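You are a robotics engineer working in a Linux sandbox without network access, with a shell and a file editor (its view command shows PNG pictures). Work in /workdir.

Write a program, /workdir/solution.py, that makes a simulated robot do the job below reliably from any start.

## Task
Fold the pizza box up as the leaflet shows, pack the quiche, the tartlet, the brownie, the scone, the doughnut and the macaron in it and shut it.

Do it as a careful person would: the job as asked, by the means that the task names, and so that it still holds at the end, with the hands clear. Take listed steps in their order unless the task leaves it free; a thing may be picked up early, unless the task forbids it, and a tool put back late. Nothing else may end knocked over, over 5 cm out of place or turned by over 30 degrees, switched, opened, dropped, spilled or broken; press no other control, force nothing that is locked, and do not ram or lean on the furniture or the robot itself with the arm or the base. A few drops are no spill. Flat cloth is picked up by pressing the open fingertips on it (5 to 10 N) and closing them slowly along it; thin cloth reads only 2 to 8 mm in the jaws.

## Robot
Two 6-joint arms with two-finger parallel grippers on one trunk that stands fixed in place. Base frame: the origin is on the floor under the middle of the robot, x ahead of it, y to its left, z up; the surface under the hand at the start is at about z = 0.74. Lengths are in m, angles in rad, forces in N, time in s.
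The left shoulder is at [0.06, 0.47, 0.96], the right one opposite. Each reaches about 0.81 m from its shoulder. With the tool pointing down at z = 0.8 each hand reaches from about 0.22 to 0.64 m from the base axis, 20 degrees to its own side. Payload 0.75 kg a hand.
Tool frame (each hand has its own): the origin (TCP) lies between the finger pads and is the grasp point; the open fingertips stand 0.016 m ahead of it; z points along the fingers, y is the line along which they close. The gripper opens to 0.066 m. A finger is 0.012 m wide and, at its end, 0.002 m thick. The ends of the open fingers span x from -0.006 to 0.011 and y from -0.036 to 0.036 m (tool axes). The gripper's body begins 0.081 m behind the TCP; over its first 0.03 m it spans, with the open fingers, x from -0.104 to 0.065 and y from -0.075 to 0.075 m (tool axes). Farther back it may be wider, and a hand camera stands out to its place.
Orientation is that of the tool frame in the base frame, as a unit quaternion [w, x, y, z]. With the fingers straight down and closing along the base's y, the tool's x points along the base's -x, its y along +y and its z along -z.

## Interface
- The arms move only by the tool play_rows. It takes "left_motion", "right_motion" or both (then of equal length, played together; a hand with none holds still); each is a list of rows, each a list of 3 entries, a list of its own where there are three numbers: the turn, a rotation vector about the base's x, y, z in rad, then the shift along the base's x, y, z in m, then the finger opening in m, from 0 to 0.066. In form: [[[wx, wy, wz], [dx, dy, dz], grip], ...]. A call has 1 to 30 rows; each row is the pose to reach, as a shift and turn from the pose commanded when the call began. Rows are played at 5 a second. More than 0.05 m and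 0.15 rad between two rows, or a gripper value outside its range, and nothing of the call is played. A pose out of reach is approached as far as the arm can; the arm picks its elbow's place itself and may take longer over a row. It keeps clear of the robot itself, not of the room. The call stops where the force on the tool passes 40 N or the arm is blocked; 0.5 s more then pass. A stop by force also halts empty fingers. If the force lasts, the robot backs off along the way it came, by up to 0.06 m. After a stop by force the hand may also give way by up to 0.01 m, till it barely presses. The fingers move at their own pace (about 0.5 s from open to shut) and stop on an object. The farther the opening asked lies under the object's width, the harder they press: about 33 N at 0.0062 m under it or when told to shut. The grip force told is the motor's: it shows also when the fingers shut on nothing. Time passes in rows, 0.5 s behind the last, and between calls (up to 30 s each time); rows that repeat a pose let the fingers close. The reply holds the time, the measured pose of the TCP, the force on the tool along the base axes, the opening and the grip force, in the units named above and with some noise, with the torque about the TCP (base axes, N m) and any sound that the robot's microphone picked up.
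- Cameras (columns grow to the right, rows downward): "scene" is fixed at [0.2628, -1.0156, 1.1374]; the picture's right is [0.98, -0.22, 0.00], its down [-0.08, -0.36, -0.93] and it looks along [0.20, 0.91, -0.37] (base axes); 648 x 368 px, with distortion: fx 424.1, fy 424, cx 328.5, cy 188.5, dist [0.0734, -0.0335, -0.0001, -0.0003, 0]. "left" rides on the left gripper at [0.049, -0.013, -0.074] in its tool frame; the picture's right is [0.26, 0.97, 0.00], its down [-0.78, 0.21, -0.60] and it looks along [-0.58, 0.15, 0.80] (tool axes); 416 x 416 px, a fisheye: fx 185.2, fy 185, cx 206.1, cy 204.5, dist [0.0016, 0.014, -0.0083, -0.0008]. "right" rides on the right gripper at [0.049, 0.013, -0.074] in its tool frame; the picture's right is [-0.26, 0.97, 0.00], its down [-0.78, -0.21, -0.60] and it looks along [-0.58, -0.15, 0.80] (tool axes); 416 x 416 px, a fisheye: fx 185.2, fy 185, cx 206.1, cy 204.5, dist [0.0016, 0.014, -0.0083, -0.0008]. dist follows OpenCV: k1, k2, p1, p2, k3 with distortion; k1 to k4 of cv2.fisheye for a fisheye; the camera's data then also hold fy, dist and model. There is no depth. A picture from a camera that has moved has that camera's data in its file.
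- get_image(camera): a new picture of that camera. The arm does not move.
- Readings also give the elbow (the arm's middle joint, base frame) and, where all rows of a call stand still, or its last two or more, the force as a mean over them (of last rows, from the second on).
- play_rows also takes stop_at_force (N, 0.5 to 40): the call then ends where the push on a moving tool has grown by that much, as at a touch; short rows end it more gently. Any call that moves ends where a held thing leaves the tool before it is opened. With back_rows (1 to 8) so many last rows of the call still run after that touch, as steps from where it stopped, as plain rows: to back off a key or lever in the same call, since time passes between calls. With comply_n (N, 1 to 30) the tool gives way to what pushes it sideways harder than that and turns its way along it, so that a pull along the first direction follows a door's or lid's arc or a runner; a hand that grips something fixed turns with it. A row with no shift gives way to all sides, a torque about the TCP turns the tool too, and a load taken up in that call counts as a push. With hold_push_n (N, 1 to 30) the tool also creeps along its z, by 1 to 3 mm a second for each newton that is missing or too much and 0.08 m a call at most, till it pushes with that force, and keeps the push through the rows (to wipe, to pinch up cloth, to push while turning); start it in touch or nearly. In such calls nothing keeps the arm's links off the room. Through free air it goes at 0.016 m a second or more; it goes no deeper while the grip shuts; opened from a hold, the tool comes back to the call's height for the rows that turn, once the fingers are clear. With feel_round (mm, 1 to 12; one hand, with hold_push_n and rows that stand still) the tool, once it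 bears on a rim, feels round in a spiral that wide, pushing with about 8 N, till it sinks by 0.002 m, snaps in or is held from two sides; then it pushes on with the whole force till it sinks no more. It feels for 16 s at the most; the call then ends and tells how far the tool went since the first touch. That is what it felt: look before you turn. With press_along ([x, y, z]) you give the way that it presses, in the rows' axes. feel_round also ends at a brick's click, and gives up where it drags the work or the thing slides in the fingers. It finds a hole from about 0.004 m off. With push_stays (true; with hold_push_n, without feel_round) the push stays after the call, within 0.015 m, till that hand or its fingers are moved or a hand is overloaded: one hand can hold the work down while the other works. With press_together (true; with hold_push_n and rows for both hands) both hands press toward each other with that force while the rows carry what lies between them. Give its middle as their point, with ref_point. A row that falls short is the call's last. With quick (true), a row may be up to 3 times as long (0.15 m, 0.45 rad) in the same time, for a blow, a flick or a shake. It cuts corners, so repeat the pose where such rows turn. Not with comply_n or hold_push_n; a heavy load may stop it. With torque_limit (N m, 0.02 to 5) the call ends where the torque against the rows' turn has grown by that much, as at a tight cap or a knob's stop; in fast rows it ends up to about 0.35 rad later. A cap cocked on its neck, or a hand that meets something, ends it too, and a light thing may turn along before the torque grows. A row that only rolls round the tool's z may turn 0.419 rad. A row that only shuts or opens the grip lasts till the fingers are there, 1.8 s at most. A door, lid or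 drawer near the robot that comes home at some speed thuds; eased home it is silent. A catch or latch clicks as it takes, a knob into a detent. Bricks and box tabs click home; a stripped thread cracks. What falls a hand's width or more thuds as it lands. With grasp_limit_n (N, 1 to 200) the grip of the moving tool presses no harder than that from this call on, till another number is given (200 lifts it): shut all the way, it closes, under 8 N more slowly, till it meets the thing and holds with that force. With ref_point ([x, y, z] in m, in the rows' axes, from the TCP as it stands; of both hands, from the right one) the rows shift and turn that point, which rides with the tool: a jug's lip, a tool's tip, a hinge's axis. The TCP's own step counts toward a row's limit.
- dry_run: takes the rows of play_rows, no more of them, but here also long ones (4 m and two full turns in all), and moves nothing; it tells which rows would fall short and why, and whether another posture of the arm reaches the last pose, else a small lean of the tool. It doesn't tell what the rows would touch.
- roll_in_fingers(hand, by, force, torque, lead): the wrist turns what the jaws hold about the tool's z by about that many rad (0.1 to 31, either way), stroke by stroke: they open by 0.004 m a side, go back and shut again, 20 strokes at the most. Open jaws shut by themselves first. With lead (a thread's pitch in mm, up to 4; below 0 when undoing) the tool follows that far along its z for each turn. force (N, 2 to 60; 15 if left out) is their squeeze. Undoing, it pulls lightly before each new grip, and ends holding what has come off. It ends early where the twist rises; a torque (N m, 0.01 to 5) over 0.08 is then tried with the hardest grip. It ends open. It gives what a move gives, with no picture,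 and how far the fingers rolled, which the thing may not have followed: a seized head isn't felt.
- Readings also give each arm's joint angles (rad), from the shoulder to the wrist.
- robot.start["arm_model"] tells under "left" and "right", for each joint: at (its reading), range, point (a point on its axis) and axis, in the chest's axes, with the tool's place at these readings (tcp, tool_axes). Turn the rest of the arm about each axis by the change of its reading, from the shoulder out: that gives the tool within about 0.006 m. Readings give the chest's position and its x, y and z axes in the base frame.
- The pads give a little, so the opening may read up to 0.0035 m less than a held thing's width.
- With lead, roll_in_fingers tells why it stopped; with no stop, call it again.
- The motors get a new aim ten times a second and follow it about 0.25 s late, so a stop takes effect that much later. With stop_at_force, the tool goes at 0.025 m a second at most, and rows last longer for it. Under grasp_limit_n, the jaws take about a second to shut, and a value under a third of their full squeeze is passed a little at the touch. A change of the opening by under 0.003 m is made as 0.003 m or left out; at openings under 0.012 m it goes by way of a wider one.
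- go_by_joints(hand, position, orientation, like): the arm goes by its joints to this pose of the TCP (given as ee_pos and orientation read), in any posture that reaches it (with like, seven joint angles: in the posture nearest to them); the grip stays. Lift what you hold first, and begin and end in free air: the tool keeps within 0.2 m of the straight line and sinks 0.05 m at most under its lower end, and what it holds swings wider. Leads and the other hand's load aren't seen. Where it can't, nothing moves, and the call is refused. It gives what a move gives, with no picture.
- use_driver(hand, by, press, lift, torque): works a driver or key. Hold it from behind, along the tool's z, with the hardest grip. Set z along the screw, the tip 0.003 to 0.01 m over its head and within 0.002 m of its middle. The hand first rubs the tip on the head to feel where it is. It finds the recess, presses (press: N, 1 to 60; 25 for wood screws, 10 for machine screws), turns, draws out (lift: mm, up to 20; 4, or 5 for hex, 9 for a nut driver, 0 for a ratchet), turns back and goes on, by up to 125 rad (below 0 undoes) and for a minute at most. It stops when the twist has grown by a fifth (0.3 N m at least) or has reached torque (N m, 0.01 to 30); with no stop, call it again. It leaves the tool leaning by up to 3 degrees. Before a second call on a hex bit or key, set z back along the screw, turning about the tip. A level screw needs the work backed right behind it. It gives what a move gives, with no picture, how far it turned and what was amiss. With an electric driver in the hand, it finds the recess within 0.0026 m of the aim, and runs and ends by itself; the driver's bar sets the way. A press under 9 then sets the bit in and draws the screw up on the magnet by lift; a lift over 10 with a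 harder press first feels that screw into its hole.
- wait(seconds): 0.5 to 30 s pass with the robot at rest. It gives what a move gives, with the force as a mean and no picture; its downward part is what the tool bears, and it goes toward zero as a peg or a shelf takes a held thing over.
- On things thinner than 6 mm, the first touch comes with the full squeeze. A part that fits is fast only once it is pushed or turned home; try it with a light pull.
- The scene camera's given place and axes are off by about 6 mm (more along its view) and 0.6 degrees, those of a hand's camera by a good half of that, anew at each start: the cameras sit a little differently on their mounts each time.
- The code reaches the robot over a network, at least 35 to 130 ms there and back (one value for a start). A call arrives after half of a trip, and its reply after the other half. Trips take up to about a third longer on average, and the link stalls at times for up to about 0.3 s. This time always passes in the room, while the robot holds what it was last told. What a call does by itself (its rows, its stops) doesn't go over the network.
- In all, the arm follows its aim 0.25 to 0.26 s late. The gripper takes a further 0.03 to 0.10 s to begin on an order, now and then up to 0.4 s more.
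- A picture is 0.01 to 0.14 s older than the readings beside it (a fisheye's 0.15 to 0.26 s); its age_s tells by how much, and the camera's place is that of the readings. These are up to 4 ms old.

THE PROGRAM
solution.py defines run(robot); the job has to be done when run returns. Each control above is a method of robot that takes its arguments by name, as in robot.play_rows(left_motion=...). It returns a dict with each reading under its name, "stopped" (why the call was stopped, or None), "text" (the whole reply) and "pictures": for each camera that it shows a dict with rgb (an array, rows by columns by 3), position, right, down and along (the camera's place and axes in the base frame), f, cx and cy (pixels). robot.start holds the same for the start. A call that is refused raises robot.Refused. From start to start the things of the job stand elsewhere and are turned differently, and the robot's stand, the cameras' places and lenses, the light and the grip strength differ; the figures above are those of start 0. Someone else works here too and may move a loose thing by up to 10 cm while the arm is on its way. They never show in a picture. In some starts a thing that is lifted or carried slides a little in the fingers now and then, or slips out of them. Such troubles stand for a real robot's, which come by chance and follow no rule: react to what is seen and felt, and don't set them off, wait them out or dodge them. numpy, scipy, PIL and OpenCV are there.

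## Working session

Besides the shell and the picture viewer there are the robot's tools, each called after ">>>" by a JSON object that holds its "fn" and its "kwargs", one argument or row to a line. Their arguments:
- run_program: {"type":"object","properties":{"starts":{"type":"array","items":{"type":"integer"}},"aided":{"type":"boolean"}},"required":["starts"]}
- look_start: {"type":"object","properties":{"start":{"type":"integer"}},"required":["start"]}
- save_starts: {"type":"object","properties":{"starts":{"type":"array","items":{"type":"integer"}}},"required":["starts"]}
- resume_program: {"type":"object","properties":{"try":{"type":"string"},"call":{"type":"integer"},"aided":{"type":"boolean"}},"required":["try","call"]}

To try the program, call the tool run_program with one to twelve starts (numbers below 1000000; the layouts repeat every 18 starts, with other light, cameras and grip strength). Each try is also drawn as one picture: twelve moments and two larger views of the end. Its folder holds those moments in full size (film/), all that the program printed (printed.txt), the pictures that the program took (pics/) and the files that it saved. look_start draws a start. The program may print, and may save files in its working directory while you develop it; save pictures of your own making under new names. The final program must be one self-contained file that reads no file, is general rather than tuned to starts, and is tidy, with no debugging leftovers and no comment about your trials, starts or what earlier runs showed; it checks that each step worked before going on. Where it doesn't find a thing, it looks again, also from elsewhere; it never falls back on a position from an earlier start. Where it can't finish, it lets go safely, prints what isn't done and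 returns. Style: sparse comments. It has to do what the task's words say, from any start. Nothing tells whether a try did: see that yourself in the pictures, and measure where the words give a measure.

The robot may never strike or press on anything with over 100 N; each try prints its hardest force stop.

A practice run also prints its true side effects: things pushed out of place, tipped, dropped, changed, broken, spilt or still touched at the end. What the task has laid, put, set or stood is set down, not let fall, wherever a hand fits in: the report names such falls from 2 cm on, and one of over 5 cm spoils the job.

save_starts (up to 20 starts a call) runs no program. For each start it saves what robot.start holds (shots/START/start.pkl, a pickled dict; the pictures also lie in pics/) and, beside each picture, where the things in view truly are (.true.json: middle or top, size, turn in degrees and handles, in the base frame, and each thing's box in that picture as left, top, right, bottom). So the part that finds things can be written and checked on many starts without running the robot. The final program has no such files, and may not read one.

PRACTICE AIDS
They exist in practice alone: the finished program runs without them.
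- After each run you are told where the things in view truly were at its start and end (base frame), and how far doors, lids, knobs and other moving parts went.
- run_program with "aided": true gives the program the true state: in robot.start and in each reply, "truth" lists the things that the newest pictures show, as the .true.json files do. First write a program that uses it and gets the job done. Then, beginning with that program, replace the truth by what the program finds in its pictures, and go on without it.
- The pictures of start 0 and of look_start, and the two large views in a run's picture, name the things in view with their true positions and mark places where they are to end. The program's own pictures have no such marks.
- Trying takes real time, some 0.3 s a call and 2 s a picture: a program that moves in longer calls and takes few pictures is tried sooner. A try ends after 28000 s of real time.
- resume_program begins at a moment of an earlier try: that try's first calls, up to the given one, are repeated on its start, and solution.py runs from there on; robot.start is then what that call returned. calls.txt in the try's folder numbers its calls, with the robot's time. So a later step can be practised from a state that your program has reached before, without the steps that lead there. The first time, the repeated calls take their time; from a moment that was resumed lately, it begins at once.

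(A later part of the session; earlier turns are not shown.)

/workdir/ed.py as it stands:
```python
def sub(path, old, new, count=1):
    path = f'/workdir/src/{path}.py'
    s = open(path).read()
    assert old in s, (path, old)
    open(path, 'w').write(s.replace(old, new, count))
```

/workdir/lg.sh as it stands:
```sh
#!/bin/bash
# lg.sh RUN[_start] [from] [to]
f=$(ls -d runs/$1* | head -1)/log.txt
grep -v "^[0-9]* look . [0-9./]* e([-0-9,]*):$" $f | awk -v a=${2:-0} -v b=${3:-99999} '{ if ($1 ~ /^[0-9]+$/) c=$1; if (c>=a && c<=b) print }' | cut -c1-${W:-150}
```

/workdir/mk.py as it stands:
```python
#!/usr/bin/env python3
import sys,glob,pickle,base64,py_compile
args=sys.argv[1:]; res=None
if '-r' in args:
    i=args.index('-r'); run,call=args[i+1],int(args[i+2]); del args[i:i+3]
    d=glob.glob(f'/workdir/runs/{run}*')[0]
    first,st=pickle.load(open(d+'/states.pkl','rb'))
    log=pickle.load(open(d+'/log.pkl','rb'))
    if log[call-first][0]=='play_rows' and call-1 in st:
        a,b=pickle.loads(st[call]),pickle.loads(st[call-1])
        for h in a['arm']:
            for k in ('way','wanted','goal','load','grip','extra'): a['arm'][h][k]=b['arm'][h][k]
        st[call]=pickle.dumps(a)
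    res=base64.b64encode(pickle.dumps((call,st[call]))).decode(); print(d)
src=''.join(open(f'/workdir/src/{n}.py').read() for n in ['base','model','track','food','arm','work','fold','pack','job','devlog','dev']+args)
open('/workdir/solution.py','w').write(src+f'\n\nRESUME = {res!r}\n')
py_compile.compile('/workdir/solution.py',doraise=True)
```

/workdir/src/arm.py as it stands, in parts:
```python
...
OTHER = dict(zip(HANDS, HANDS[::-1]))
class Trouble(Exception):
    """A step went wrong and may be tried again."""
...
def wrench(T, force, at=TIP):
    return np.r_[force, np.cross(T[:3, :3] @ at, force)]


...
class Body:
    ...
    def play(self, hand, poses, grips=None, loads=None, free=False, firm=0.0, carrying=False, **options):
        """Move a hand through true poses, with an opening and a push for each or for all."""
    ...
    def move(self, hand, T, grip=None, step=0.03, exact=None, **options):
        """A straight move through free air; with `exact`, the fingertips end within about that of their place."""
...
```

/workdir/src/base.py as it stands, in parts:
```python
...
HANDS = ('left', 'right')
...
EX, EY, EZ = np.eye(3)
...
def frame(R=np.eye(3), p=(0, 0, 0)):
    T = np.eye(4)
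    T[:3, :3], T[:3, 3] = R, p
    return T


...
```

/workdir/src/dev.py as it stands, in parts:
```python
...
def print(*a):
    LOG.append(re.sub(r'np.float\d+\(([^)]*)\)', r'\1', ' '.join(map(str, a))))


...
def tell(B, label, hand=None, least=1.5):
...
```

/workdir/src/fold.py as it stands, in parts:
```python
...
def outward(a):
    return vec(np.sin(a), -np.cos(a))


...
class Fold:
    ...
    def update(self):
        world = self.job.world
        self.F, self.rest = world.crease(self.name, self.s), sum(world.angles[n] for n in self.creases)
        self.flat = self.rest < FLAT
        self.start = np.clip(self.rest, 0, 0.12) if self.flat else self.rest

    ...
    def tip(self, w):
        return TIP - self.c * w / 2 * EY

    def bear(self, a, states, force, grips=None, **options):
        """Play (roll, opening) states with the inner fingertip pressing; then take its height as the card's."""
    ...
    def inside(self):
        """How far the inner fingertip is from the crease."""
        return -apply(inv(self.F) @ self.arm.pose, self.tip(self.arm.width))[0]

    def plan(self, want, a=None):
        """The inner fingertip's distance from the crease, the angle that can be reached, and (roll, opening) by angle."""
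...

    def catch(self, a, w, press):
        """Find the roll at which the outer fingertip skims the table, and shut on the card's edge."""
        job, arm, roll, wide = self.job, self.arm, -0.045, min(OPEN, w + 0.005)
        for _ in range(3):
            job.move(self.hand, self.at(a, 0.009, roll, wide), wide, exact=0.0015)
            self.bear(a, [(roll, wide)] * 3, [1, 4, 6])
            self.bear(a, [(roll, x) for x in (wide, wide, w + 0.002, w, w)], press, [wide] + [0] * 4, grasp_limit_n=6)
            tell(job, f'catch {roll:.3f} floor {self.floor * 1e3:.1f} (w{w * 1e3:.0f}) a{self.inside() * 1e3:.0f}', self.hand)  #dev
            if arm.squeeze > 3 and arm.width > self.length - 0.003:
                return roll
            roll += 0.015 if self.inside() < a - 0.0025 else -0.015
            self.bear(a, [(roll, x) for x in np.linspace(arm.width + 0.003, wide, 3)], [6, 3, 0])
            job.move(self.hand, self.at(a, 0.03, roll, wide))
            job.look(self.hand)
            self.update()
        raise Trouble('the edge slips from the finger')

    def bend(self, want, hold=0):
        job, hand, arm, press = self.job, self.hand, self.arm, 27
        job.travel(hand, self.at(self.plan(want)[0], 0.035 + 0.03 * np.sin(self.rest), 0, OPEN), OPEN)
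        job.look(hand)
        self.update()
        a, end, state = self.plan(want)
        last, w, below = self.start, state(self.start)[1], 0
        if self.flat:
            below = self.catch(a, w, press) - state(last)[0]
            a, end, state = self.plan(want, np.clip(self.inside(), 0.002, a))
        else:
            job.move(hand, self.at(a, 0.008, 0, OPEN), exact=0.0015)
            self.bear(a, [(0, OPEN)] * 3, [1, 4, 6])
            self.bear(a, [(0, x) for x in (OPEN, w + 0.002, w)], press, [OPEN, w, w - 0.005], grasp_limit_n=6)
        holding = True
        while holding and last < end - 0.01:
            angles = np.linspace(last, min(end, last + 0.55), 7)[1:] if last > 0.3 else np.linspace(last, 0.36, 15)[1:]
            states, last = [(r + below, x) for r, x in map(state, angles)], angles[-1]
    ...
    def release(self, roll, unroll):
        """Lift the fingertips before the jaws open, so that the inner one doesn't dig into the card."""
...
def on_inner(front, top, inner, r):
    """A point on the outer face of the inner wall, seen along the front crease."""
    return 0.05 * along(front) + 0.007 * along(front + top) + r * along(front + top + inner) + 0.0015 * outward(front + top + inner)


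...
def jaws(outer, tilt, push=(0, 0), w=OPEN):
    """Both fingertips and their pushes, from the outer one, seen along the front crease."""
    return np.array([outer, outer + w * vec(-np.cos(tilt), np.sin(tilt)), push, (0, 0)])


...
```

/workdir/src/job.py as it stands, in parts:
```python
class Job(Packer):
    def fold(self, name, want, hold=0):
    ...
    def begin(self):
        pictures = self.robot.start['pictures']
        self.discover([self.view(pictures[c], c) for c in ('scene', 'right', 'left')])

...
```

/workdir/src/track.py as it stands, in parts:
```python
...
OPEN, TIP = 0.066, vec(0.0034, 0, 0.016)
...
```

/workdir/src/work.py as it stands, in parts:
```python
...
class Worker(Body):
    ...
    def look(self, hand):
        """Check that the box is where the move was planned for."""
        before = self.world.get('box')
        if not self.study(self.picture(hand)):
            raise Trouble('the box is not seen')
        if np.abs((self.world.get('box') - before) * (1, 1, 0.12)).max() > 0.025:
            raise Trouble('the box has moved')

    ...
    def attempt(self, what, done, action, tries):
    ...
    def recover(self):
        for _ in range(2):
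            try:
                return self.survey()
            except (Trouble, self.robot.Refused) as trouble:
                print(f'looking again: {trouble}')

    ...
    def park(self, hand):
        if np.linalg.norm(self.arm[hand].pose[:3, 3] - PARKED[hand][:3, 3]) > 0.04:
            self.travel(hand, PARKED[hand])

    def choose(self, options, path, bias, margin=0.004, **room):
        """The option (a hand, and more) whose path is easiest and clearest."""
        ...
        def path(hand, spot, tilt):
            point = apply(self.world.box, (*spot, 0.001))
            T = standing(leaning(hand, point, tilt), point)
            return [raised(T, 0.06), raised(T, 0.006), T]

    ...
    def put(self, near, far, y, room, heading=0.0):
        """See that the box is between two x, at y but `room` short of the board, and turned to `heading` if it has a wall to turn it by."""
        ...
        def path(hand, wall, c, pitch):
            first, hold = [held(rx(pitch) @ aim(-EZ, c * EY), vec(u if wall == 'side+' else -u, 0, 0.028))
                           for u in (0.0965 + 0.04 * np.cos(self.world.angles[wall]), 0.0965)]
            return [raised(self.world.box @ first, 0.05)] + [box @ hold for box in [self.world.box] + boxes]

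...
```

```bash
cd /workdir && W=170 ./lg.sh 077_start0 247 420 | grep -v "catch\|bend" | sed -E 's/ F\([-0-9,]*\)//g' | head -90
```

```text
247 == locking the front wall:
  chose right 1 0.0 -0.02 cost 0.41 strain 0.37
  stop right in row 3 (right hand): the held thing left the tool;
262 look r 0.90/138 e(-5,-8,-1) [top~11 lead 5 !] [inner~11 lead 4 !]: top=1 inner=22
  wall (233, 1.0, 11.0, 8.0) (165, 0.0, 44.0, 30.0)
268 look l 0.96/235 e(-3,-5,-1) [top~11 !] [inner~8 !]:
268 == locking the front wall:
  chose right side- -1 0.0 cost 0.00 strain 0.00
273 look r 0.91/88 e(-5,-5,-1) [top~11 !]:
277 put at [ 0.36  -0.165 -0.15 ]: box(363,-159,742,-8,t0) r(-1,1,0) w40 g0
278 look r 0.90/99 e(-2,-8,-2) [top~11 !]:
  chose left -1 -0.4 -0.02 cost 1.13 strain 0.66
  chose right [ 0.   -0.07] 0.2 cost 0.62 strain 0.22
283 look r 0.58/90 0.59/89 0.59/89 e(-1,-6,-2):
286 pinned: r(0,0,-1) w0 g19
289 look l 0.93/174 e(-2,-4,-1) [top~10 !] [inner~10 !]:
291 step (w66): l(-2,-4,0) w66 g0
292 step (w66): top=3 inner=25 l(-0,-0,-2) w66 g0
293 step (w66): front=8 top=6 inner=30 l(-1,-1,-2) w66 g0
294 step (w66): front=17 top=8 inner=34 l(-1,1,-4) w66 g0
295 step (w66): front=32 l(-1,2,-5) w66 g0
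296 step (w66): front=49 l(-0,1,1) w66 g0
297 step (w66): front=65 l(1,-1,2) w66 g0
298 step (w66): front=77 l(1,-1,2) w66 g0
299 step (w66): fe-=98 front=92 l(1,1,-0) w66 g0
300 step (w66): fe-=108 top=11 inner=39 l(1,1,0) w66 g0
301 step (w66): fe-=120 front=94 top=15 inner=47 l(1,1,2) w66 g0
302 step (w66): fe-=126 top=25 inner=53 l(1,-1,2) w66 g0
303 step (w66): s-=78 fe-=130 top=27 inner=57 l(1,-1,8) w66 g0
304 step (w66): front=96 top=30 inner=54 l(1,-3,16) w66 g0
  wall (189, 55.0, 26.0, 18.0) (164, 53.0, 58.0, 42.0)
313 look l 0.86/197 e(0,-4,-1) [front~55 lead -1] [top~26 lead -1 !] [inner~18 lead -1 !]: fe-=88 front=55 top=16 inner=29
313 == locking the front wall:
  chose right side- -1 0.0 cost 0.00 strain 0.00
318 look r 0.86/85 e(-4,-4,-1) [top~26 !] [inner~18 !]:
322 put at [ 0.38 -0.14  0.  ]: s-=80 box(383,-136,742,0,t0) r(-0,1,-0) w40 g0
323 look r 0.81/90 e(-1,-8,-1) [top~25 !] [inner~17 !]:
  chose left 1 0.1 -0.06 cost 0.87 strain 0.47
  chose right [ 0.   -0.07] 0.2 cost 0.11 strain 0.01
328 look r 0.66/65 e(-4,-7,-1): s+=78
330 pinned: box(386,-133,741,0,t0) r(-2,-1,-0) w0 g13
333 look l 0.74/119 e(-4,-5,-1) [top~25 !] [inner~18 !]:
336 step (w47): l(2,2,-1) w47 g0
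337 step (w46): front=64 l(1,1,-0) w47 g0
338 step (w46): front=73 l(1,0,0) w47 g0
339 step (w45): front=81 l(1,-0,0) w47 g0
340 step (w45): front=88 top=18 inner=31 l(1,1,0) w47 g0
341 step (w44): fe-=91 top=23 inner=38 l(1,-0,0) w44 g1
342 step (w42): fe-=94 front=91 top=25 inner=42 l(1,-0,1) w44 g1
343 step (w41): fe-=96 top=27 inner=49 l(3,-0,3) w42 g1
344 step (w39): inner=60 l(3,-0,4) w39 g2
345 step (w37): inner=65 l(3,0,7) w38 g0
346 step (w35): inner=73 l(4,-3,9) w36 g0
  stop left in row 3 (left hand): the held thing left the tool; 
  stop right in row 1 (left hand): the held thing left the tool; 
349 step (w32): s-=83 fe-=92 inner=100 l(2,-4,1) w32 g3
350 step (w29): fe-=90 front=89 top=29 inner=104 l(2,-3,2) w29 g4
351 step (w25): top=32 inner=108 l(1,-3,3) w26 g8
  stop left in row 2 (left hand): the held thing left the tool; 
locking the front wall: row 1 (row 1: joint 2 at its end (1 is at the shoulder); short by 0.005 m and 0.017 rad)
364 look l 0.81/151 e(-5,-24,0) [front~50 lead 17 !] [inner~17 !]: s+=80 s-=80 fe+=88 fe-=88 front=55 top=22 inner=70 box(380,-102,741,-3,t0)
  wall (196, 56.0, 48.0, 42.0) (171, 56.0, 30.0, 23.0)
370 look l 0.90/224 e(-3,-5,-0) [top~48 !] [inner~42 !]:
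370 == locking the front wall:
  chose right side- -1 0.0 cost 0.00 strain 0.00
375 look r 0.70/90 e(-0,-2,-0) [top~48 !] [inner~43 !]:
379 put at [ 0.38 -0.14  0.  ]: box(382,-137,741,0,t0) r(1,-0,-0) w40 g0
380 look r 0.79/101 e(-2,0,-0) [top~48 !] [inner~43 !]:
  chose left 1 -0.0 -0.06 cost 0.73 strain 0.43
  chose right [ 0.   -0.07] 0.2 cost 0.10 strain 0.00
385 look r 0.69/57 e(1,-1,-0) [inner~45 !]:
  touch 3
388 pinned: r(2,1,3) w0 g19
391 look l 0.81/194 e(-2,-3,-0) [top~47 !] [inner~46 !]:
393 step (w40): inner=73 l(1,-1,0) w39 g0
394 step (w39): front=60 inner=78 l(2,1,-1) w39 g0
395 step (w39): front=68 top=24 inner=80 l(1,1,-1) w39 g0
396 step (w38): fe-=94 front=76 l(2,-0,2) w37 g3
  stop left in row 3 (left hand): the held thing left the tool; 
  stop right in row 1 (left hand): the held thing left the tool; 
399 step (w37): s-=82 fe-=104 front=84 l(2,-2,4) w37 g3
400 step (w35): s-=85 fe-=112 front=90 top=21 inner=82 l(1,-6,7) w36 g6
401 step (w32): fe-=114 front=91 l(1,-8,11) w35 g10
402 step (w29): s-=87 inner=84 l(1,-9,15) w33 g13
403 step (w25): fe-=90 front=90 top=38 inner=117 box(381,-125,741,0,t0) l(-5,6,-14) w26 g1
405 closed: top=56 inner=123 box(385,-122,744,-1,t1) l(-3,9,-12) w10 g16
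407 light: top=59 inner=120 box(386,-125,744,0,t1) l(0,-0,-0) w8 g24
  chose right 0.08 0.7 0.3 cost 2.57 strain 0.45
412 look r 0.70/79 e(-8,-7,-0) [s+~82 !] [s-~80 !] [top~71 !] [inner~115 !]: s+=88 fe+=90
  touch -6
```

View /workdir/runs/077_start0/film.png

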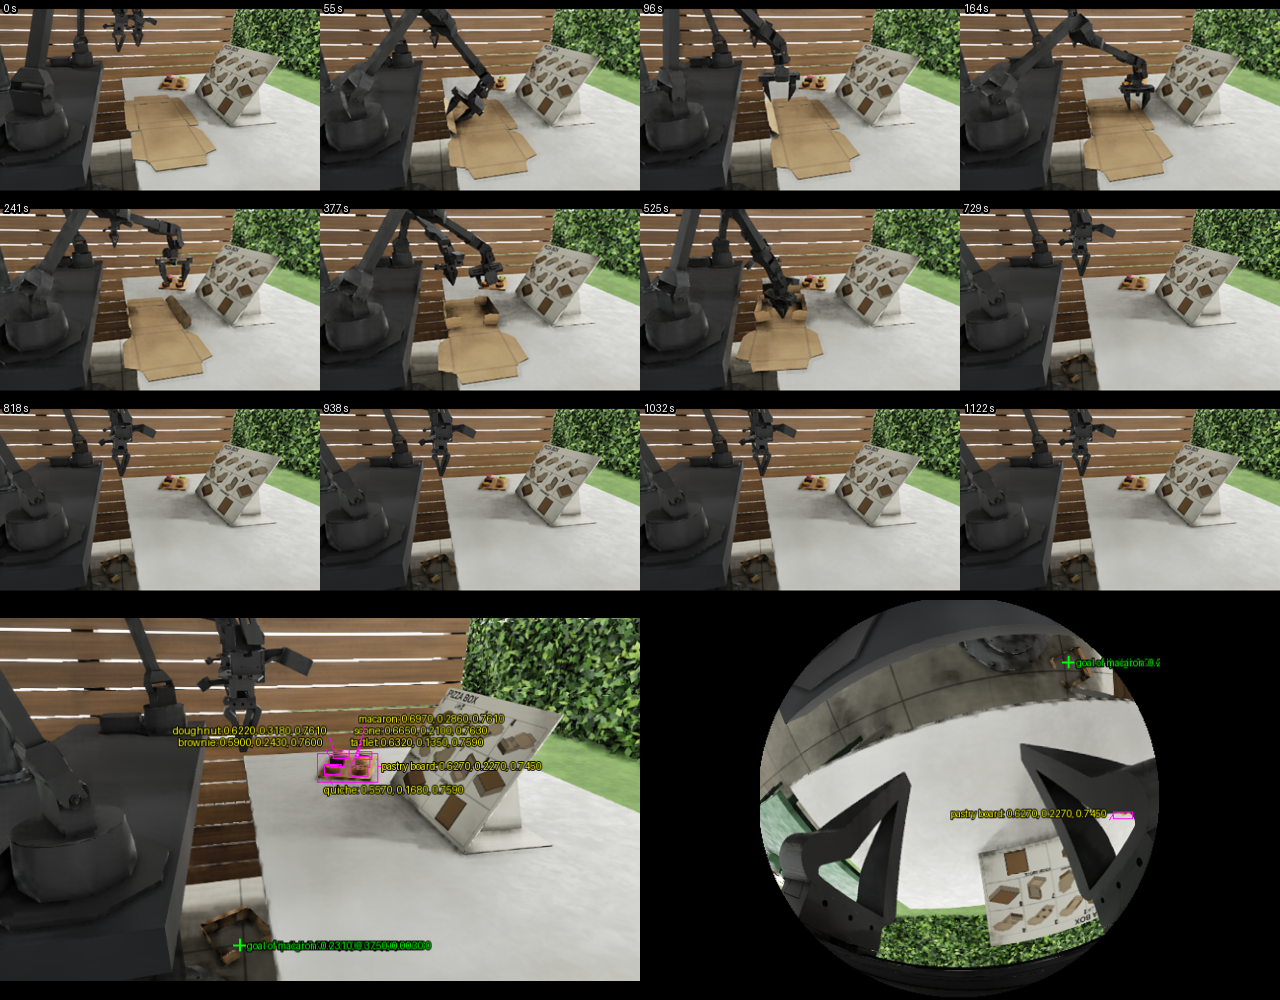

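```bash
cd /workdir && W=150 ./lg.sh 077_start2 374 520 | grep -v "catch\|chose right" | sed -E 's/ F\([-0-9,]*\)//g; s/ w[0-9]+ g0$//' | head -75
```

```text
374 == locking the front wall:
383 put at [ 0.391 -0.21   0.   ]: box(386,-209,741,0,t0) r(-1,1,0)
392 bend 21 r0.28 (w57) a2: top=11 inner=10 r(-1,-0,0) w56 g10
393 bend 52 r0.82 (w56) a-2: inner=39 box(387,-212,742,1,t0) r(-1,1,1) w47 g6
394 bend 54 r0.86 (w56) a-2: top=8 inner=44 box(385,-215,742,1,t0) r(-3,0,-5) w45 g12
  stop right in row 3 (right hand): the held thing left the tool;
398 look r 0.91/154 e(3,-2,-0) [top~7 lead 0] [inner~13 lead 2 !]: top=3 inner=18
  wall (231, 1.0, 8.0, 10.0) (169, -2.0, 39.0, 32.0)
404 look l 0.96/229 e(6,-1,0) [top~8 lead -1] [inner~10 lead -1 !]:
404 == locking the front wall:
413 put at [ 0.36  -0.168 -0.15 ]: box(357,-167,742,-9,t0) r(-1,-0,-0)
  chose left -1 -0.4 -0.02 cost 1.17 strain 0.69
423 pinned: r(-0,-0,1)
426 look l 0.94/171 e(5,-0,-0) [inner~11 !]:
429 step (w66): l(-3,-4,1)
430 step (w66): inner=20 l(0,1,-1)
431 step (w66): front=7 top=8 inner=26 l(0,1,-2) w66 g1
432 step (w66): front=15 top=12 inner=32 l(1,2,-3)
433 step (w66): front=29 l(0,3,-5) w66 g1
434 step (w66): front=47 l(1,1,1) w66 g1
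435 step (w66): front=63 l(1,-1,2)
436 step (w66): front=73 l(1,1,3)
437 step (w66): fe-=91 front=90 l(1,1,1)
438 step (w66): fe-=101 front=93 l(1,-0,2)
439 step (w66): fe-=105 top=16 inner=40 l(1,-1,4)
440 step (w66): top=20 inner=53 l(1,-1,5)
441 step (w66): fe-=108 top=22 inner=56 l(2,-1,11)
442 step (w66): front=94 top=24 l(2,-3,19)
  wall (191, 55.0, 16.0, 15.0) (154, 54.0, 63.0, 49.0)
450 look l 0.87/181 e(6,-1,-0) [front~55 lead -1] [top~16 lead -1 !] [inner~15 lead -1 !]: fe-=89 front=52 top=9 inner=29
450 == locking the front wall:
455 look r 0.87/91 e(3,-0,-0) [top~16 !] [inner~16 !]:
459 put at [ 0.38 -0.16  0.  ]: box(377,-161,742,0,t0) r(-1,1,-1)
460 look r 0.88/102 e(3,-3,-1) [top~16 !] [inner~16 !]:
  chose left 1 -0.1 -0.06 cost 1.11 strain 0.71
465 look r 0.56/82 0.59/80 0.17/117 e(1,-3,-1):
467 pinned: r(1,-1,1)
470 look l 0.84/145 e(4,-2,-1) [top~15 !] [inner~18 !]:
472 step (w47): l(2,1,-1)
473 step (w47): front=62 l(2,0,-1)
474 step (w47): front=72 l(-0,-0,-1)
475 step (w47): front=79 l(0,-0,-0)
476 step (w46): front=88 inner=30 l(0,0,-0)
477 step (w45): top=12 inner=36 l(0,-0,1)
478 step (w44): fe-=93 front=91 top=14 inner=40 l(1,-0,1) w44 g1
479 step (w42): inner=50 l(1,-1,2) w42 g2
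480 step (w41): top=18 inner=56 l(3,1,4) w42 g2
481 step (w39): s-=78 top=16 inner=74 l(3,0,3) w39 g1
482 step (w37): top=19 inner=75 l(3,-1,7) w36 g1
483 step (w35): s-=80 inner=83 l(4,-4,9) w34 g1
484 step (w32): inner=92 l(4,-4,9) w32 g2
485 step (w29): s-=82 inner=98 l(4,-4,10) w29 g6
486 step (w25): top=21 inner=104 l(4,-5,11) w27 g11
locking the front wall: row 3 (row 3: joint 2 at its end (1 is at the shoulder); short by 0.01 m and 0.105 rad)
496 look l 0.79/181 e(6,-5,-1) [front~59 lead 20 !] [top~17 !] [inner~17 !]: s-=76 fe-=89 front=53 top=10 inner=59 box(379,-164,741,-1,t0)
  wall (187, 52.0, 37.0, 31.0) (144, 92.0, 80.0, 100.0)
502 look l 0.87/207 e(6,-3,-0) [top~37 !] [inner~31 !]:
502 == locking the front wall:
  chose left 1 -0.0 -0.06 cost 1.01 strain 0.71
509 look r 0.69/77 e(6,-1,-0) [inner~31 !]:
511 pinned: r(-0,-1,2) w0 g18
514 look l 0.58/248 0.58/247 0.59/244 e(7,0,-0) [top~35 !] [inner~35 !]:
516 step (w43): l(2,-0,2)
517 step (w42): front=60 inner=64 l(1,-0,1)
518 step (w42): front=67 inner=68 l(2,1,0)
519 step (w42): front=76 top=12 inner=73 l(2,1,-0)
520 step (w41): front=83 inner=74 l(2,-0,1)
```

```bash
cd /workdir && W=150 ./lg.sh 077_start5 260 440 | grep -v "catch\|chose right\|look r" | sed -E 's/ F\([-0-9,]*\)//g; s/ w[0-9]+ g0$//' | head -85; echo; W=150 ./lg.sh 077_start14 244 335 | grep -v "catch\|look r" | sed -E 's/ F\([-0-9,]*\)//g; s/ w[0-9]+ g0$//' | head -50
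```

```text
260 == locking the front wall:
269 bend 21 r0.30 (w56) a2: top=12 inner=11 r(-2,-1,-0) w55 g10
270 bend 52 r0.84 (w56) a-1: top=21 inner=34 r(-2,1,1) w50 g9
271 bend 54 r0.87 (w56) a-0: top=17 inner=38 r(-3,-0,-3) w49 g10
  stop right in row 4 (right hand): the held thing left the tool;
  wall (217, 4.0, 5.0, 7.0) (217, -6.0, 22.0, 6.0)
281 look l 0.95/205 e(6,-9,-1) [top~5 lead -1] [inner~7 lead -1 !]:
281 == locking the front wall:
290 put at [ 0.36  -0.165 -0.15 ]: box(355,-157,742,-8,t0) r(-1,-0,0)
  chose left -1 -0.4 -0.02 cost 1.18 strain 0.70
299 pinned: r(0,-0,1) w0 g10
302 look l 0.95/175 e(4,-8,-1) [inner~9 !]:
304 step (w66): l(-3,-5,0)
305 step (w66): l(0,2,-1)
306 step (w66): front=6 top=12 inner=22 l(-0,1,-3)
307 step (w66): front=15 top=15 inner=26 l(-0,2,-3)
308 step (w66): front=28 l(0,3,-4)
309 step (w66): front=45 l(0,1,2)
310 step (w66): front=60 l(0,0,2)
311 step (w66): front=73 l(1,-1,2)
312 step (w66): fe-=89 front=88 l(0,-0,0)
313 step (w66): fe-=97 front=91 top=18 inner=29 l(1,-1,2)
314 step (w66): fe-=105 top=23 inner=35 l(1,-1,4)
315 step (w66): fe-=106 top=27 inner=45 l(1,-1,6)
316 step (w66): top=23 inner=60 l(1,-1,10)
317 step (w66): inner=66 l(1,-2,16)
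  wall (190, 51.0, 29.0, 25.0) (155, 53.0, 58.0, 42.0)
326 look l 0.85/215 e(6,-8,-1) [front~51 lead -1] [top~29 lead -1 !] [inner~25 lead -1 !]: fe-=88 front=52 top=11 inner=42
326 == locking the front wall:
335 put at [ 0.38 -0.14  0.  ]: box(376,-132,742,0,t0) r(1,0,0)
  chose left 1 -0.0 -0.06 cost 0.87 strain 0.57
344 pinned: r(-0,0,0) w0 g18
347 look l 0.83/119 e(2,-9,-1) [top~29 !] [inner~25 !]:
349 step (w45): l(-1,-1,2)
350 step (w45): front=62 l(0,-0,0)
351 step (w45): front=71 l(0,1,0)
352 step (w44): front=79 inner=47 l(1,1,-0)
353 step (w44): fe-=89 front=88 top=13 inner=50 l(0,0,-0)
354 step (w42): top=15 inner=61 l(0,-0,-1) w42 g1
355 step (w41): fe-=91 front=90 inner=66 l(2,0,1) w42 g1
356 step (w39): fe-=95 top=17 inner=73 l(2,-0,3) w40 g1
357 step (w37): top=19 inner=76 l(3,-1,6)
358 step (w35): inner=84 l(3,-3,7)
359 step (w32): fe-=93 inner=92 l(4,-4,8) w32 g3
360 step (w28): inner=100 l(4,-4,8) w29 g5
361 step (w25): s-=83 top=23 inner=106 l(4,-4,9) w27 g13
363 closed: s-=86 fe-=90 top=35 inner=116 l(0,-8,12) w19 g28
364 rock -0.06: top=39 inner=122 l(1,-1,12) w14 g26
365 rock 0: top=41 l(0,-1,12) w12 g21
366 rock 0.06: l(0,-1,11) w12 g20
367 rock 0.12: s-=87 top=45 inner=124 l(0,-1,11) w10 g33
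369 light: top=54 inner=121 l(-0,0,-0) w9 g14
376 on wall: top=56 r(-2,-0,-1) w0 g18
378 drag 14: top=61 inner=118 box(378,-130,745,1,t2) l(-0,3,-1) w8 g12 r(-1,-6,-8) w0 g18
380 drag 20: top=64 inner=116 box(378,-129,741,1,t0) l(-1,3,-2) w9 g13 r(-8,-16,-32) w0 g18
382 drag 26: l(-2,4,-9) w9 g12 r(-8,-16,-32) w0 g18
384 home: front=89 top=50 inner=107 box(374,-124,742,-2,t0) l(-3,1,-0) w30 g0 r(-10,-16,-32) w0 g18
  wall (10, 58.0, 36.0, 22.0) (10, 74.0, 45.0, 30.0)
395 look l 0.09/221 e(19,-24,24) [s+~72 !] [front~58 !] [inner~22 !]: s+=77 s-=81 fe-=87 front=53 top=35 inner=73 box(340,-109,741,-29,t0)
locking the front wall: the front wall is not made out
  wall (174, 51.0, 58.0, 48.0) (143, 47.0, 32.0, 45.0)
406 look l 0.71/205 e(8,-10,0) [top~58 !] [inner~48 !]:
406 == locking the front wall:
415 put at [ 0.38 -0.14  0.  ]: box(376,-131,741,0,t0) r(2,-2,1)
  chose left 1 -0.0 -0.06 cost 0.90 strain 0.60
  touch 5
423 pinned: r(1,0,5) w0 g18
426 look l 0.83/168 e(6,-14,-1) [top~57 !] [inner~49 !]:
428 step (w37): front=57 l(2,-2,3) w37 g1
429 step (w36): fe-=91 front=66 l(1,-2,4) w38 g2
430 step (w35): s+=83 fe-=104 front=76 l(2,-2,5) w36 g4
431 step (w35): s-=88 fe-=118 front=86 l(3,-2,4) w36 g4
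432 step (w34): s-=82 fe-=95 front=91 top=33 inner=70 l(4,-1,8) w34 g5
433 step (w35): fe-=97 inner=68 l(4,-0,8) w34 g4
434 step (w32): top=36 inner=66 l(4,-1,13) w33 g6
  stop left in row 3 (left hand): the force on the tool passed i
locking the front wall: stopped in row 3 (left hand): the force on the tool passed its limit at 40 N (the readings are from after the stop); the comma

244 == locking the front wall:
  chose right 1 0.0 -0.02 cost 0.47 strain 0.42
253 bend 21 r0.29 (w58) a3: top=12 inner=11 r(-2,-0,-0) w56 g10
254 bend 52 r0.83 (w57) a-2: top=36 inner=16 r(-1,3,2) w51 g9
255 bend 54 r0.87 (w57) a1: inner=19 r(-3,-0,-2) w50 g10
  stop right in row 3 (right hand): the held thing left the tool;
  wall (203, 1.0, 8.0, 8.0) (200, -8.0, 24.0, 7.0)
265 look l 0.90/237 e(3,-1,-0) [top~8 lead -1 !] [inner~8 lead -1]:
265 == locking the front wall:
  chose right side- -1 0.0 cost 0.00 strain 0.00
274 put at [ 0.36  -0.198 -0.15 ]: box(359,-197,742,-9,t0) r(-0,1,0)
  chose left -1 -0.6 -0.02 cost 1.75 strain 0.94
  chose right [ 0.   -0.07] 0.1 cost 0.85 strain 0.00
283 pinned: r(0,-1,2) w0 g15
289 step (w66): l(-2,-3,1)
290 step (w66): top=16 inner=5 l(1,1,-0) w66 g2
291 step (w66): front=8 top=22 inner=8 l(-0,1,-0)
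292 step (w66): front=16 top=28 inner=11 l(1,3,-1) w66 g1
293 step (w66): front=30 l(1,2,-1) w66 g1
294 step (w66): front=43 top=31 inner=12 l(4,2,2) w66 g1
295 step (w66): front=56 l(4,4,3) w66 g1
296 step (w66): front=70 l(4,0,5)
297 step (w66): fe+=102 fe-=100 front=92 top=28 inner=10 l(-2,-0,-4) w66 g1
298 step (w66): fe+=114 fe-=111 top=33 inner=12 l(-2,-0,-2) w66 g1
299 step (w66): s+=78 s-=79 fe+=125 fe-=131 front=96 top=43 inner=14 l(-2,-1,-0) w66 g1
300 step (w66): fe-=134 top=57 l(-2,-2,2)
301 step (w66): fe+=127 fe-=136 l(-1,-2,10) w66 g2
302 step (w66): s-=77 fe-=134 l(-2,-4,17) w66 g1
  wall (152, 55.0, 21.0, 16.0) (113, 60.0, -2.0, -3.0)
310 look l 0.73/197 e(1,1,0) [front~55 lead -1] [top~21 lead -1 !] [inner~16 lead -1 !]: fe-=87 front=54 top=30 inner=6
310 == locking the front wall:
  chose right side- -1 0.0 cost 0.00 strain 0.00
319 put at [ 0.38  -0.182  0.   ]: s-=80 box(381,-185,741,-1,t0) r(-1,1,-1)
  chose left -1 -0.6 -0.06 cost 1.52 strain 0.62
  chose right [ 0.   -0.07] 0.1 cost 0.20 strain 0.00
327 pinned: r(-1,-2,0) w0 g18
330 look l 0.89/159 e(-0,-4,-1) [top~22 !] [inner~14 !]:
locking the front wall: row 2 (row 2: the arm would meet the robot's body; short by 0.011 m and 0.017 rad)
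```

```bash
cd /workdir && for r in 072_start7 062; do echo "-- $r"; W=150 ./lg.sh $r 255 420 | grep -E "bend|step|closed|rock|light|drag|home|on wall" | grep -E "top=|inner=|click|drag|home" | sed -E 's/ F\([-0-9,]*\)//g; s/ w[0-9]+ g[0-9]$//; s/step //' | head -42; done
```

```text
-- 072_start7
336 bend 21 r0.25 (w56) a-0: top=9 inner=9 r(-3,1,0) w54 g11
337 bend 52 r0.79 (w56) a-2: top=20 inner=30 r(-2,2,-0) w49 g12
338 bend 54 r0.83 (w56) a-4: top=13 inner=36 box(394,-210,742,1,t0) r(-4,2,-3) w45 g10
370 (w66): top=10 inner=17 l(2,5,-4)
371 (w66): front=7 top=13 inner=22 l(3,6,-4)
372 (w66): front=14 top=18 inner=28 l(5,6,-4)
374 (w66): front=45 top=20 l(7,3,4)
375 (w66): front=58 inner=30 l(7,3,5)
377 (w66): s+=86 fe-=91 front=90 top=22 l(-0,2,-2)
378 (w66): fe-=106 front=92 top=28 inner=32 l(0,0,-1)
379 (w66): top=37 l(0,1,2)
380 (w66): fe-=104 top=52 l(0,0,2)
381 (w66): inner=36 l(1,0,8)
382 (w66): inner=38 l(-0,-3,12)
418 (w45): front=70 top=35 l(2,2,0)
419 (w44): front=76 top=40 l(2,2,-1)
420 (w44): fe-=88 front=83 top=44 inner=23 l(2,3,-1)
-- 062
351 (w47): front=78 top=33 l(0,0,0)
352 (w46): front=80 top=38 inner=12 l(0,-1,0)
353 (w44): top=43 inner=15 l(-1,0,-0)
354 (w43): front=83 top=46 l(-0,-0,1)
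355 (w42): top=49 inner=18 l(2,-0,3)
356 (w40): fe-=91 front=86 inner=22 l(2,-2,4)
357 (w39): s-=82 top=55 inner=26 l(2,-3,5)
358 (w36): s-=85 fe-=89 front=83 top=68 inner=30 l(2,-2,4)
359 (w34): top=72 l(2,-3,6)
360 (w31): s-=87 inner=43 l(1,-4,4)
361 (w28): front=87 top=68 inner=79 l(1,-1,-2)
362 (w25): front=89 top=71 inner=95 l(-0,2,-4)
364 closed: top=71 inner=110 box(390,-142,741,-2,t0) l(-7,0,-3) w10 g10
377 drag: s-=89 top=81 inner=100 l(0,-0,3) w9 g13 <heard: click, click>
413 closed: inner=100 l(1,-2,-1)
```

```bash
cd /workdir && cat > p1.py <<'E'
import sys; sys.path.insert(0,'/workdir')
from ed import sub
sub('fold',"np.interp(front, [0.1, 0.5], [0.025, 0.019]))","np.interp(front, [0.1, 0.5, 1.2], [0.025, 0.019, 0.036]))")
sub('fold',"np.interp(front, [0, 0.26, 1.2], [0, 1.5, 2.5])","np.interp(front, [0, 0.26, 1.2], [0, 1.5, 3])")
sub('fold','''        i = max(inner + 0.2, 0.6 * t)
        return jaws(on_inner(1.55, t, i, 0.028), np.interp(t, [top, 1.2], [lean, 0.3]), -outward(1.55 + t + i) * (3 + 2 * t))
''','''        i = inner + 0.2
        return jaws(on_inner(1.58, t, i, 0.011), np.interp(t, [top, 1.2], [lean, 0.3]), -outward(1.58 + t + i) * min(10, 3 + 12 * t))
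''')
sub('job','self.put(0.375, 0.4, -0.14, 0.22)','self.put(0.375, 0.4, -0.14, 0.17)')
sub('work','''        self.park(OTHER[hand])
        how = self.choose(product([hand], spots''','''        how = self.choose(product([hand], spots''')
sub('job','''        self.park('right')
        _, c, pitch, s = how''','''        for hand in HANDS:
            self.park(hand)
        _, c, pitch, s = how''')
E
python3 p1.py; cat > src/x1.py <<'E'


def job(robot):
    B = begin(robot, Job)
    B.attempt('wall', B.wall_locked, B.front_wall, 2)
E
./mk.py x1 -r 077_start2 398
```

```text
/workdir/runs/077_start2
```

>>> {"fn": "resume_program", "kwargs": {
  "try": "077_start2",
  "call": 398,
  "aided": true
}}

```text
start 2: the program ran to its end; ended at 856 s after 101 calls; force stops 1, the hardest at 40 N; side effects: none; picture: runs/078_start2/film.png
truly, at the start (base frame, m): pizza box middle [0.435, -0.269, 0.741], turned 176.0 degrees; quiche middle [0.49, 0.216, 0.759], turned -126.0 degrees; pizza box inside top [0.434, -0.27, 0.743], turned 176.0 degrees; tartlet middle [0.442, 0.15, 0.759], turned -126.0 degrees; brownie middle [0.557, 0.168, 0.76], turned -126.0 degrees; scone middle [0.509, 0.101, 0.763], turned -126.0 degrees; doughnut middle [0.623, 0.119, 0.761], turned -126.0 degrees; macaron middle [0.575, 0.053, 0.761], turned -126.0 degrees; pizza box right front ear middle [0.322, -0.133, 0.741], turned to -0.0 degrees (shut 90.0, open 0.0); pizza box front wall middle [0.443, -0.142, 0.741], turned to -0.0 degrees (shut 90.0, open 0.0); pizza box wall top middle [0.445, -0.114, 0.741], turned to -0.0 degrees (shut 90.0, open 0.0); pastry board middle [0.533, 0.134, 0.745], turned -126.0 degrees; pizza box inner wall middle [0.447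, -0.086, 0.741], turned to 0.0 degrees (shut 90.0, open 0.0); pizza box right side middle [0.313, -0.26, 0.741], turned to 0.0 degrees (shut 90.0, open 0.0); pizza box left front ear middle [0.564, -0.15, 0.741], turned to -0.0 degrees (shut 90.0, open 0.0); pizza box right back ear middle [0.305, -0.386, 0.741], turned to 0.0 degrees (shut 90.0, open 0.0)
truly, at the end (base frame, m): pizza box middle [0.381, -0.141, 0.741], turned 179.0 degrees; quiche middle [0.49, 0.216, 0.759], turned -126.0 degrees; pizza box inside top [0.381, -0.142, 0.743], turned 179.0 degrees; tartlet middle [0.442, 0.15, 0.759], turned -126.0 degrees; brownie middle [0.557, 0.168, 0.76], turned -126.0 degrees; scone middle [0.509, 0.101, 0.763], turned -126.0 degrees; doughnut middle [0.623, 0.119, 0.761], turned -126.0 degrees; macaron middle [0.575, 0.053, 0.761], turned -126.0 degrees; pizza box inner wall middle [0.383, -0.016, 0.817], turned to 23.8 degrees (shut 90.0, open 0.0); pizza box wall top middle [0.383, -0.015, 0.789], turned to 10.3 degrees (shut 90.0, open 0.0); pizza box right side middle [0.276, -0.14, 0.765], turned to 69.2 degrees (shut 90.0, open 0.0); pizza box right back ear middle [0.301, -0.238, 0.775], turned to 89.5 degrees (shut 90.0, open 0.0); pizza box right front ear middle [0.304, -0.041, 0.775], turned to 89.0 degrees (shut 90.0, open 0.0); pizza box front wall middle [0.383, -0.027, 0.764], turned to 62.2 degrees (shut 90.0, open 0.0); pizza box left front ear middle [0.46, -0.043, 0.775], turned to 90.5 degrees (shut 90.0, open 0.0); pizza box back wall middle [0.38, -0.267, 0.742], turned to 0.0 degrees (shut 90.0, open 0.0)
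truly, parts that move: pizza box right front ear turns from 90 (shut) to 0 (open) degrees: -0 at the start, -0 to 172 on the way, 89 at the end; pizza box front wall turns from 90 (shut) to 0 (open) degrees: -0 at the start, -0.3 to 108.2 on the way, 62.2 at the end; pizza box wall top turns from 90 (shut) to 0 (open) degrees: -0 at the start, -0.2 to 25.4 on the way, 10.3 at the end; pizza box inner wall turns from 90 (shut) to 0 (open) degrees: 0 at the start, 0 to 45.1 on the way, 23.8 at the end; pizza box right side turns from 90 (shut) to 0 (open) degrees: 0 at the start, 0 to 128.7 on the way, 69.2 at the end; pizza box left front ear turns from 90 (shut) to 0 (open) degrees: -0 at the start, -4.8 to 172 on the way, 90.5 at the end; pizza box right back ear turns from 90 (shut) to 0 (open) degrees: 0 at the start, 0 to 172 on the way, 89.5 at the end; pizza box back wall turns from 90 (shut) to 0 (open) degrees: -0 at the start, -0.4 to 0.6 on the way, 0 at the end
499 calls, cpu 23
  wall (231, -1.0, 13.0, 9.0) (165, -1.0, 41.0, 33.0)
  wall (142, 56.0, 24.0, 9.0) (118, 86.0, 80.0, 100.0)
wall: the card does not give way
  wall (173, 66.0, 14.0, 5.0) (144, 50.0, 37.0, 25.0)
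```

```bash
cd /workdir && cat > st.sh <<'E'
#!/bin/bash
W=${W:-150} ./lg.sh $1 $2 $3 | grep -v "catch\|chose right\|look r" | sed -E 's/ F\([-0-9,]*\)//g; s/ w[0-9]+ g[0-2]$//; s/step \(w[0-9]+\)//' | grep -v '^[0-9]* : l([-0-9,]*)$' | head -${N:-60}
E
chmod +x st.sh; ./st.sh 078 398 499
```

```text
404 look l 0.94/231 e(5,-1,0) [top~13 lead -1 !] [inner~9 lead -1 !]: s-=76 fe+=90 fe-=89 be-=90 top=3 inner=18 box(385,-215,742,0,t0)
404 == wall:
413 put at [ 0.36  -0.168 -0.15 ]: box(355,-167,742,-9,t0) r(0,-0,-0)
  chose left -1 -0.4 0 cost 0.98 strain 0.58
421 pinned: r(-1,-1,2)
424 look l 0.94/165 e(4,-1,-0) [top~13 !] [inner~9 !]:
428 : front=2 top=6 inner=22 l(0,-0,-0)
429 : front=10 top=8 inner=26 l(-1,1,-2)
430 : front=18 top=11 inner=31 l(-1,2,-4)
431 : front=33 l(-1,2,-4)
432 : front=48 l(3,1,4)
433 : front=61 l(5,1,4)
434 : front=71 inner=27 l(4,2,2)
435 : fe+=128 fe-=132 front=98 top=8 inner=22 l(-3,-0,-5)
436 : fe+=131 fe-=138 l(-3,0,-4)
437 : fe+=140 fe-=147 front=102 l(-3,-1,-2)
438 : fe+=144 l(-3,-1,-0)
439 : fe+=148 fe-=150 front=105 l(-3,-2,2)
  wall (142, 56.0, 24.0, 9.0) (118, 86.0, 80.0, 100.0)
449 look l 0.75/184 e(-5,-0,1) [s-~71 !] [fe-~94 !] [front~56 lead -1 !] [top~24 lead -1 !] [inner~9 lead -1 !]: s-=62 fe+=90 fe-=89 front=62 top=5
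449 == wall:
458 put at [ 0.38 -0.14  0.  ]: s-=77 box(380,-142,741,-1,t0) r(-0,-1,-2)
  chose left 1 -0.0 -0.06 cost 0.86 strain 0.56
466 pinned: r(-2,-1,-1)
469 look l 0.90/177 e(1,-3,-0) [fe-~94 !] [top~20 !] [inner~7 !]: inner=20
472 : front=70 l(1,0,0)
473 : front=78 l(0,-1,-0)
474 : front=86 l(0,-1,-0)
475 : fe-=96 front=92 l(-1,0,-2)
476 : fe-=106 front=94 top=7 inner=24 l(-0,0,0)
477 : fe-=117 front=95 top=10 inner=28 l(-0,-0,1)
478 : fe-=130 front=98 top=12 inner=33 l(-0,-2,2)
479 : s-=74 fe-=132 top=14 inner=37 l(-0,-1,4)
480 : fe-=137 front=99 top=18 inner=43 l(2,-2,5) w42 g3
481 : s-=73 fe-=140 top=19 l(3,-3,8) w40 g4
482 : front=101 top=21 inner=45 l(3,-4,12)
483 : s-=71 fe-=138 top=24 l(3,-6,16) w35 g3
484 : top=25 l(3,-8,20)
wall: the card does not give way
493 look l 0.68/211 e(-2,-1,0) [s-~76 !] [fe-~94 !] [front~63 lead 31] [top~20 !] [inner~8 !]: fe-=89 front=62 top=10 inner=24
  wall (173, 66.0, 14.0, 5.0) (144, 50.0, 37.0, 25.0)
499 look l 0.62/212 e(0,-3,1) [fe-~94 !] [inner~5 !]:
```

```bash
cd /workdir && for r in 077_start0 077_start2 077_start5 077_start14 072_start7; do echo "-- $r"; W=150 ./lg.sh $r 0 460 | awk '/== /{t=($0~/front wall/)?"T":"S"} /catch|bend 21|bend 5[0-9]/{print t,$0}' | sed -E 's/ F\([-0-9,]*\)//g; s/ box\([^)]*\)//' | grep -A2 "catch" | grep -v "^--" | tail -9; done
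```

```text
-- 077_start0
S 107 catch -0.045 floor -0.5 (w61) a4: r(3,-5,-3) w54 g8
S 108 bend 21 r0.20 (w53) a6: s+=18 r(-2,-4,-1) w53 g10
S 109 bend 52 r0.72 (w51) a5: s+=45 r(-2,-2,-3) w47 g10
S 126 catch -0.045 floor -0.9 (w61) a4: r(2,-6,-0) w51 g7
S 127 bend 21 r0.17 (w53) a5: s+=40 r(-3,-5,-1) w48 g10
S 128 bend 52 r0.69 (w51) a3: s+=70 r(-3,-3,-4) w40 g8
T 255 catch -0.045 floor 0.0 (w61) a2: r(-4,2,-2) w55 g12
T 256 bend 21 r0.29 (w56) a2: top=11 inner=10 r(-5,-0,-1) w54 g10
T 257 bend 52 r0.83 (w56) a-3: top=5 inner=47 r(-4,1,-0) w45 g7
-- 077_start2
S 229 catch -0.045 floor -0.4 (w61) a7: r(2,-3,-2) w58 g6
S 230 bend 21 r0.22 (w56) a7: s+=20 r(0,-3,-0) w57 g11
S 231 bend 52 r0.71 (w53) a4: s+=43 r(1,-3,-1) w46 g10
S 249 catch -0.045 floor -0.4 (w61) a9: r(-1,-1,-1) w54 g7
S 250 bend 21 r0.16 (w57) a9: s+=37 r(-3,-1,-1) w52 g10
S 251 bend 52 r0.63 (w54) a5: s+=62 r(-2,-4,-3) w42 g5
T 391 catch -0.045 floor -0.8 (w61) a2: r(-1,2,-3) w57 g7
T 392 bend 21 r0.28 (w57) a2: top=11 inner=10 r(-1,-0,0) w56 g10
T 393 bend 52 r0.82 (w56) a-2: inner=39 r(-1,1,1) w47 g6
-- 077_start5
S 107 catch -0.045 floor -0.2 (w61) a7: r(2,-4,-3) w57 g13
S 108 bend 21 r0.24 (w56) a8: s+=21 r(-1,-3,-0) w56 g10
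S 111 bend 52 r0.73 (w54) a8: s+=18 r(-7,-2,-6) w36 g0
S 125 catch -0.045 floor -0.8 (w61) a6: r(1,-3,0) w53 g7
S 126 bend 21 r0.17 (w55) a6: s+=32 r(-2,-2,-0) w52 g10
S 127 bend 52 r0.67 (w52) a4: s+=60 r(-2,-3,-2) w43 g6
T 268 catch -0.045 floor -0.7 (w61) a2: r(-2,2,-0) w56 g13
T 269 bend 21 r0.30 (w56) a2: top=12 inner=11 r(-2,-1,-0) w55 g10
T 270 bend 52 r0.84 (w56) a-1: top=21 inner=34 r(-2,1,1) w50 g9
-- 077_start14
S 96 catch -0.045 floor 0.3 (w61) a8: r(2,-1,-1) w57 g7
S 97 bend 21 r0.27 (w57) a8: s+=21 r(-0,-0,-1) w56 g9
S 98 bend 52 r0.76 (w54) a5: s+=14 r(-4,3,-3) w36 g0
S 109 catch -0.045 floor -1.1 (w61) a9: r(0,-2,-3) w57 g9
S 110 bend 21 r0.16 (w58) a10: s+=28 r(-1,-1,0) w56 g10
S 111 bend 52 r0.63 (w55) a7: s+=59 r(0,-1,-0) w50 g6
T 252 catch -0.045 floor -0.8 (w61) a3: r(-2,1,-2) w57 g5
T 253 bend 21 r0.29 (w58) a3: top=12 inner=11 r(-2,-0,-0) w56 g10
T 254 bend 52 r0.83 (w57) a-2: top=36 inner=16 r(-1,3,2) w51 g9
-- 072_start7
S 151 bend 21 r0.16 (w57) a9: s+=42 r(-3,-0,-1) w50 g10
S 152 bend 52 r0.63 (w54) a4: s+=69 r(-1,-2,-3) w40 g5
T 290 catch -0.045 floor 5.0 (w61) a-15: r(-3,14,3) w46 g6
T 298 catch -0.030 floor 2.5 (w61) a-17: r(-2,13,-0) w39 g5
T 304 catch -0.015 floor 2.7 (w61) a-13: r(-4,9,-1) w41 g5
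T 328 catch -0.045 floor -0.1 (w61) a-8: r(-2,9,-3) w49 g4
T 335 catch -0.030 floor 0.6 (w61) a-1: r(-2,4,-2) w55 g11
T 336 bend 21 r0.25 (w56) a-0: top=9 inner=9 r(-3,1,0) w54 g11
T 337 bend 52 r0.79 (w56) a-2: top=20 inner=30 r(-2,2,-0) w49 g12
```

```bash
cd /workdir && cp src/fold.py src/fold_v1.py && cat > p1.py <<'E'
import sys; sys.path.insert(0,'/workdir')
from ed import sub
sub('fold',"np.interp(front, [0.1, 0.5, 1.2], [0.025, 0.019, 0.036]))","np.interp(front, [0.1, 0.5], [0.025, 0.019]))")
sub('fold',"np.interp(front, [0, 0.26, 1.2], [0, 1.5, 3])","np.interp(front, [0, 0.26, 1.2], [0, 1.5, 2.5])")
sub('fold','''        i = inner + 0.2
        return jaws(on_inner(1.58, t, i, 0.011), np.interp(t, [top, 1.2], [lean, 0.3]), -outward(1.58 + t + i) * min(10, 3 + 12 * t))
''','''        i = max(inner + 0.2, 0.6 * t)
        return jaws(on_inner(1.55, t, i, 0.028), np.interp(t, [top, 1.2], [lean, 0.3]), -outward(1.55 + t + i) * (3 + 2 * t))
''')
s=open('src/fold.py').read()
a=s.index('    def catch('); b=s.index('    def bend(')
s=s[:a]+'''    def skim(self, a):
        """Run the outer fingertip along the table till it nudges the card, which sets the edge against its pad."""
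        def at(a, up=0.0):
            return self.at(a, 0.007 + up, -0.13, OPEN)

        self.job.move(self.hand, at(a - 0.008, 0.007), OPEN, exact=0.0015)
        poses = [at(a + k) for k in (-0.008, -0.008, -0.005, -0.002, 0.001, 0.004, 0.004)]
        self.job.play(self.hand, poses, loads=[wrench(T, -3 * EZ, self.tip(-OPEN)) for T in poses])
        self.F = self.F @ frame(p=(min(0, a - self.inside()), 0, 0))

    def catch(self, a, press):
        """Shut on the edge of a panel that lies flat; tells the roll at which the outer fingertip got it."""
        job, arm, roll = self.job, self.arm, -0.045
        for _ in range(3):
            self.skim(a)
            tell(job, f'skim a{self.inside() * 1e3:.0f}', self.hand)  #dev
            self.bear(a, [(k, OPEN) for k in (roll - 0.04, roll, roll)], [1, 4, 8])
            self.bear(a, [(roll, OPEN - k) for k in (0, 0, 0.001, 0.002, 0.003)], press, [OPEN] + [0] * 4, grasp_limit_n=6)
            tell(job, f'catch {roll:.3f} floor {self.floor * 1e3:.1f} a{self.inside() * 1e3:.0f}', self.hand)  #dev
            if arm.squeeze > 3 and arm.width > self.length - 0.003:
                return roll
            roll += 0.015 if self.inside() < a - 0.0025 else -0.015
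            self.release(0, False)
            job.look(self.hand)
            self.update()
        raise Trouble('the edge slips from the finger')

'''+s[b:]
open('src/fold.py','w').write(s)
sub('fold','''            below = self.catch(a, w, press) - state(last)[0]
            a, end, state = self.plan(want, np.clip(self.inside(), 0.002, a))''','''            below = self.catch(OPEN - self.length, press) - state(last)[0]
            a, end, state = self.plan(want, np.clip(self.inside(), 0.002, 0.02))''')
E
python3 p1.py; cat > src/x1.py <<'E'


def job(robot):
    B = begin(robot, Job)
    B.begin()
    for f in (B.lift_top, partial(B.side, 'side-'), partial(B.side, 'side+')):
        try:
            tell(B, '== next')
            f()
        except Trouble as t:
            print(t)
            B.recover()
E
./mk.py x1
```

```text
(no output)
```

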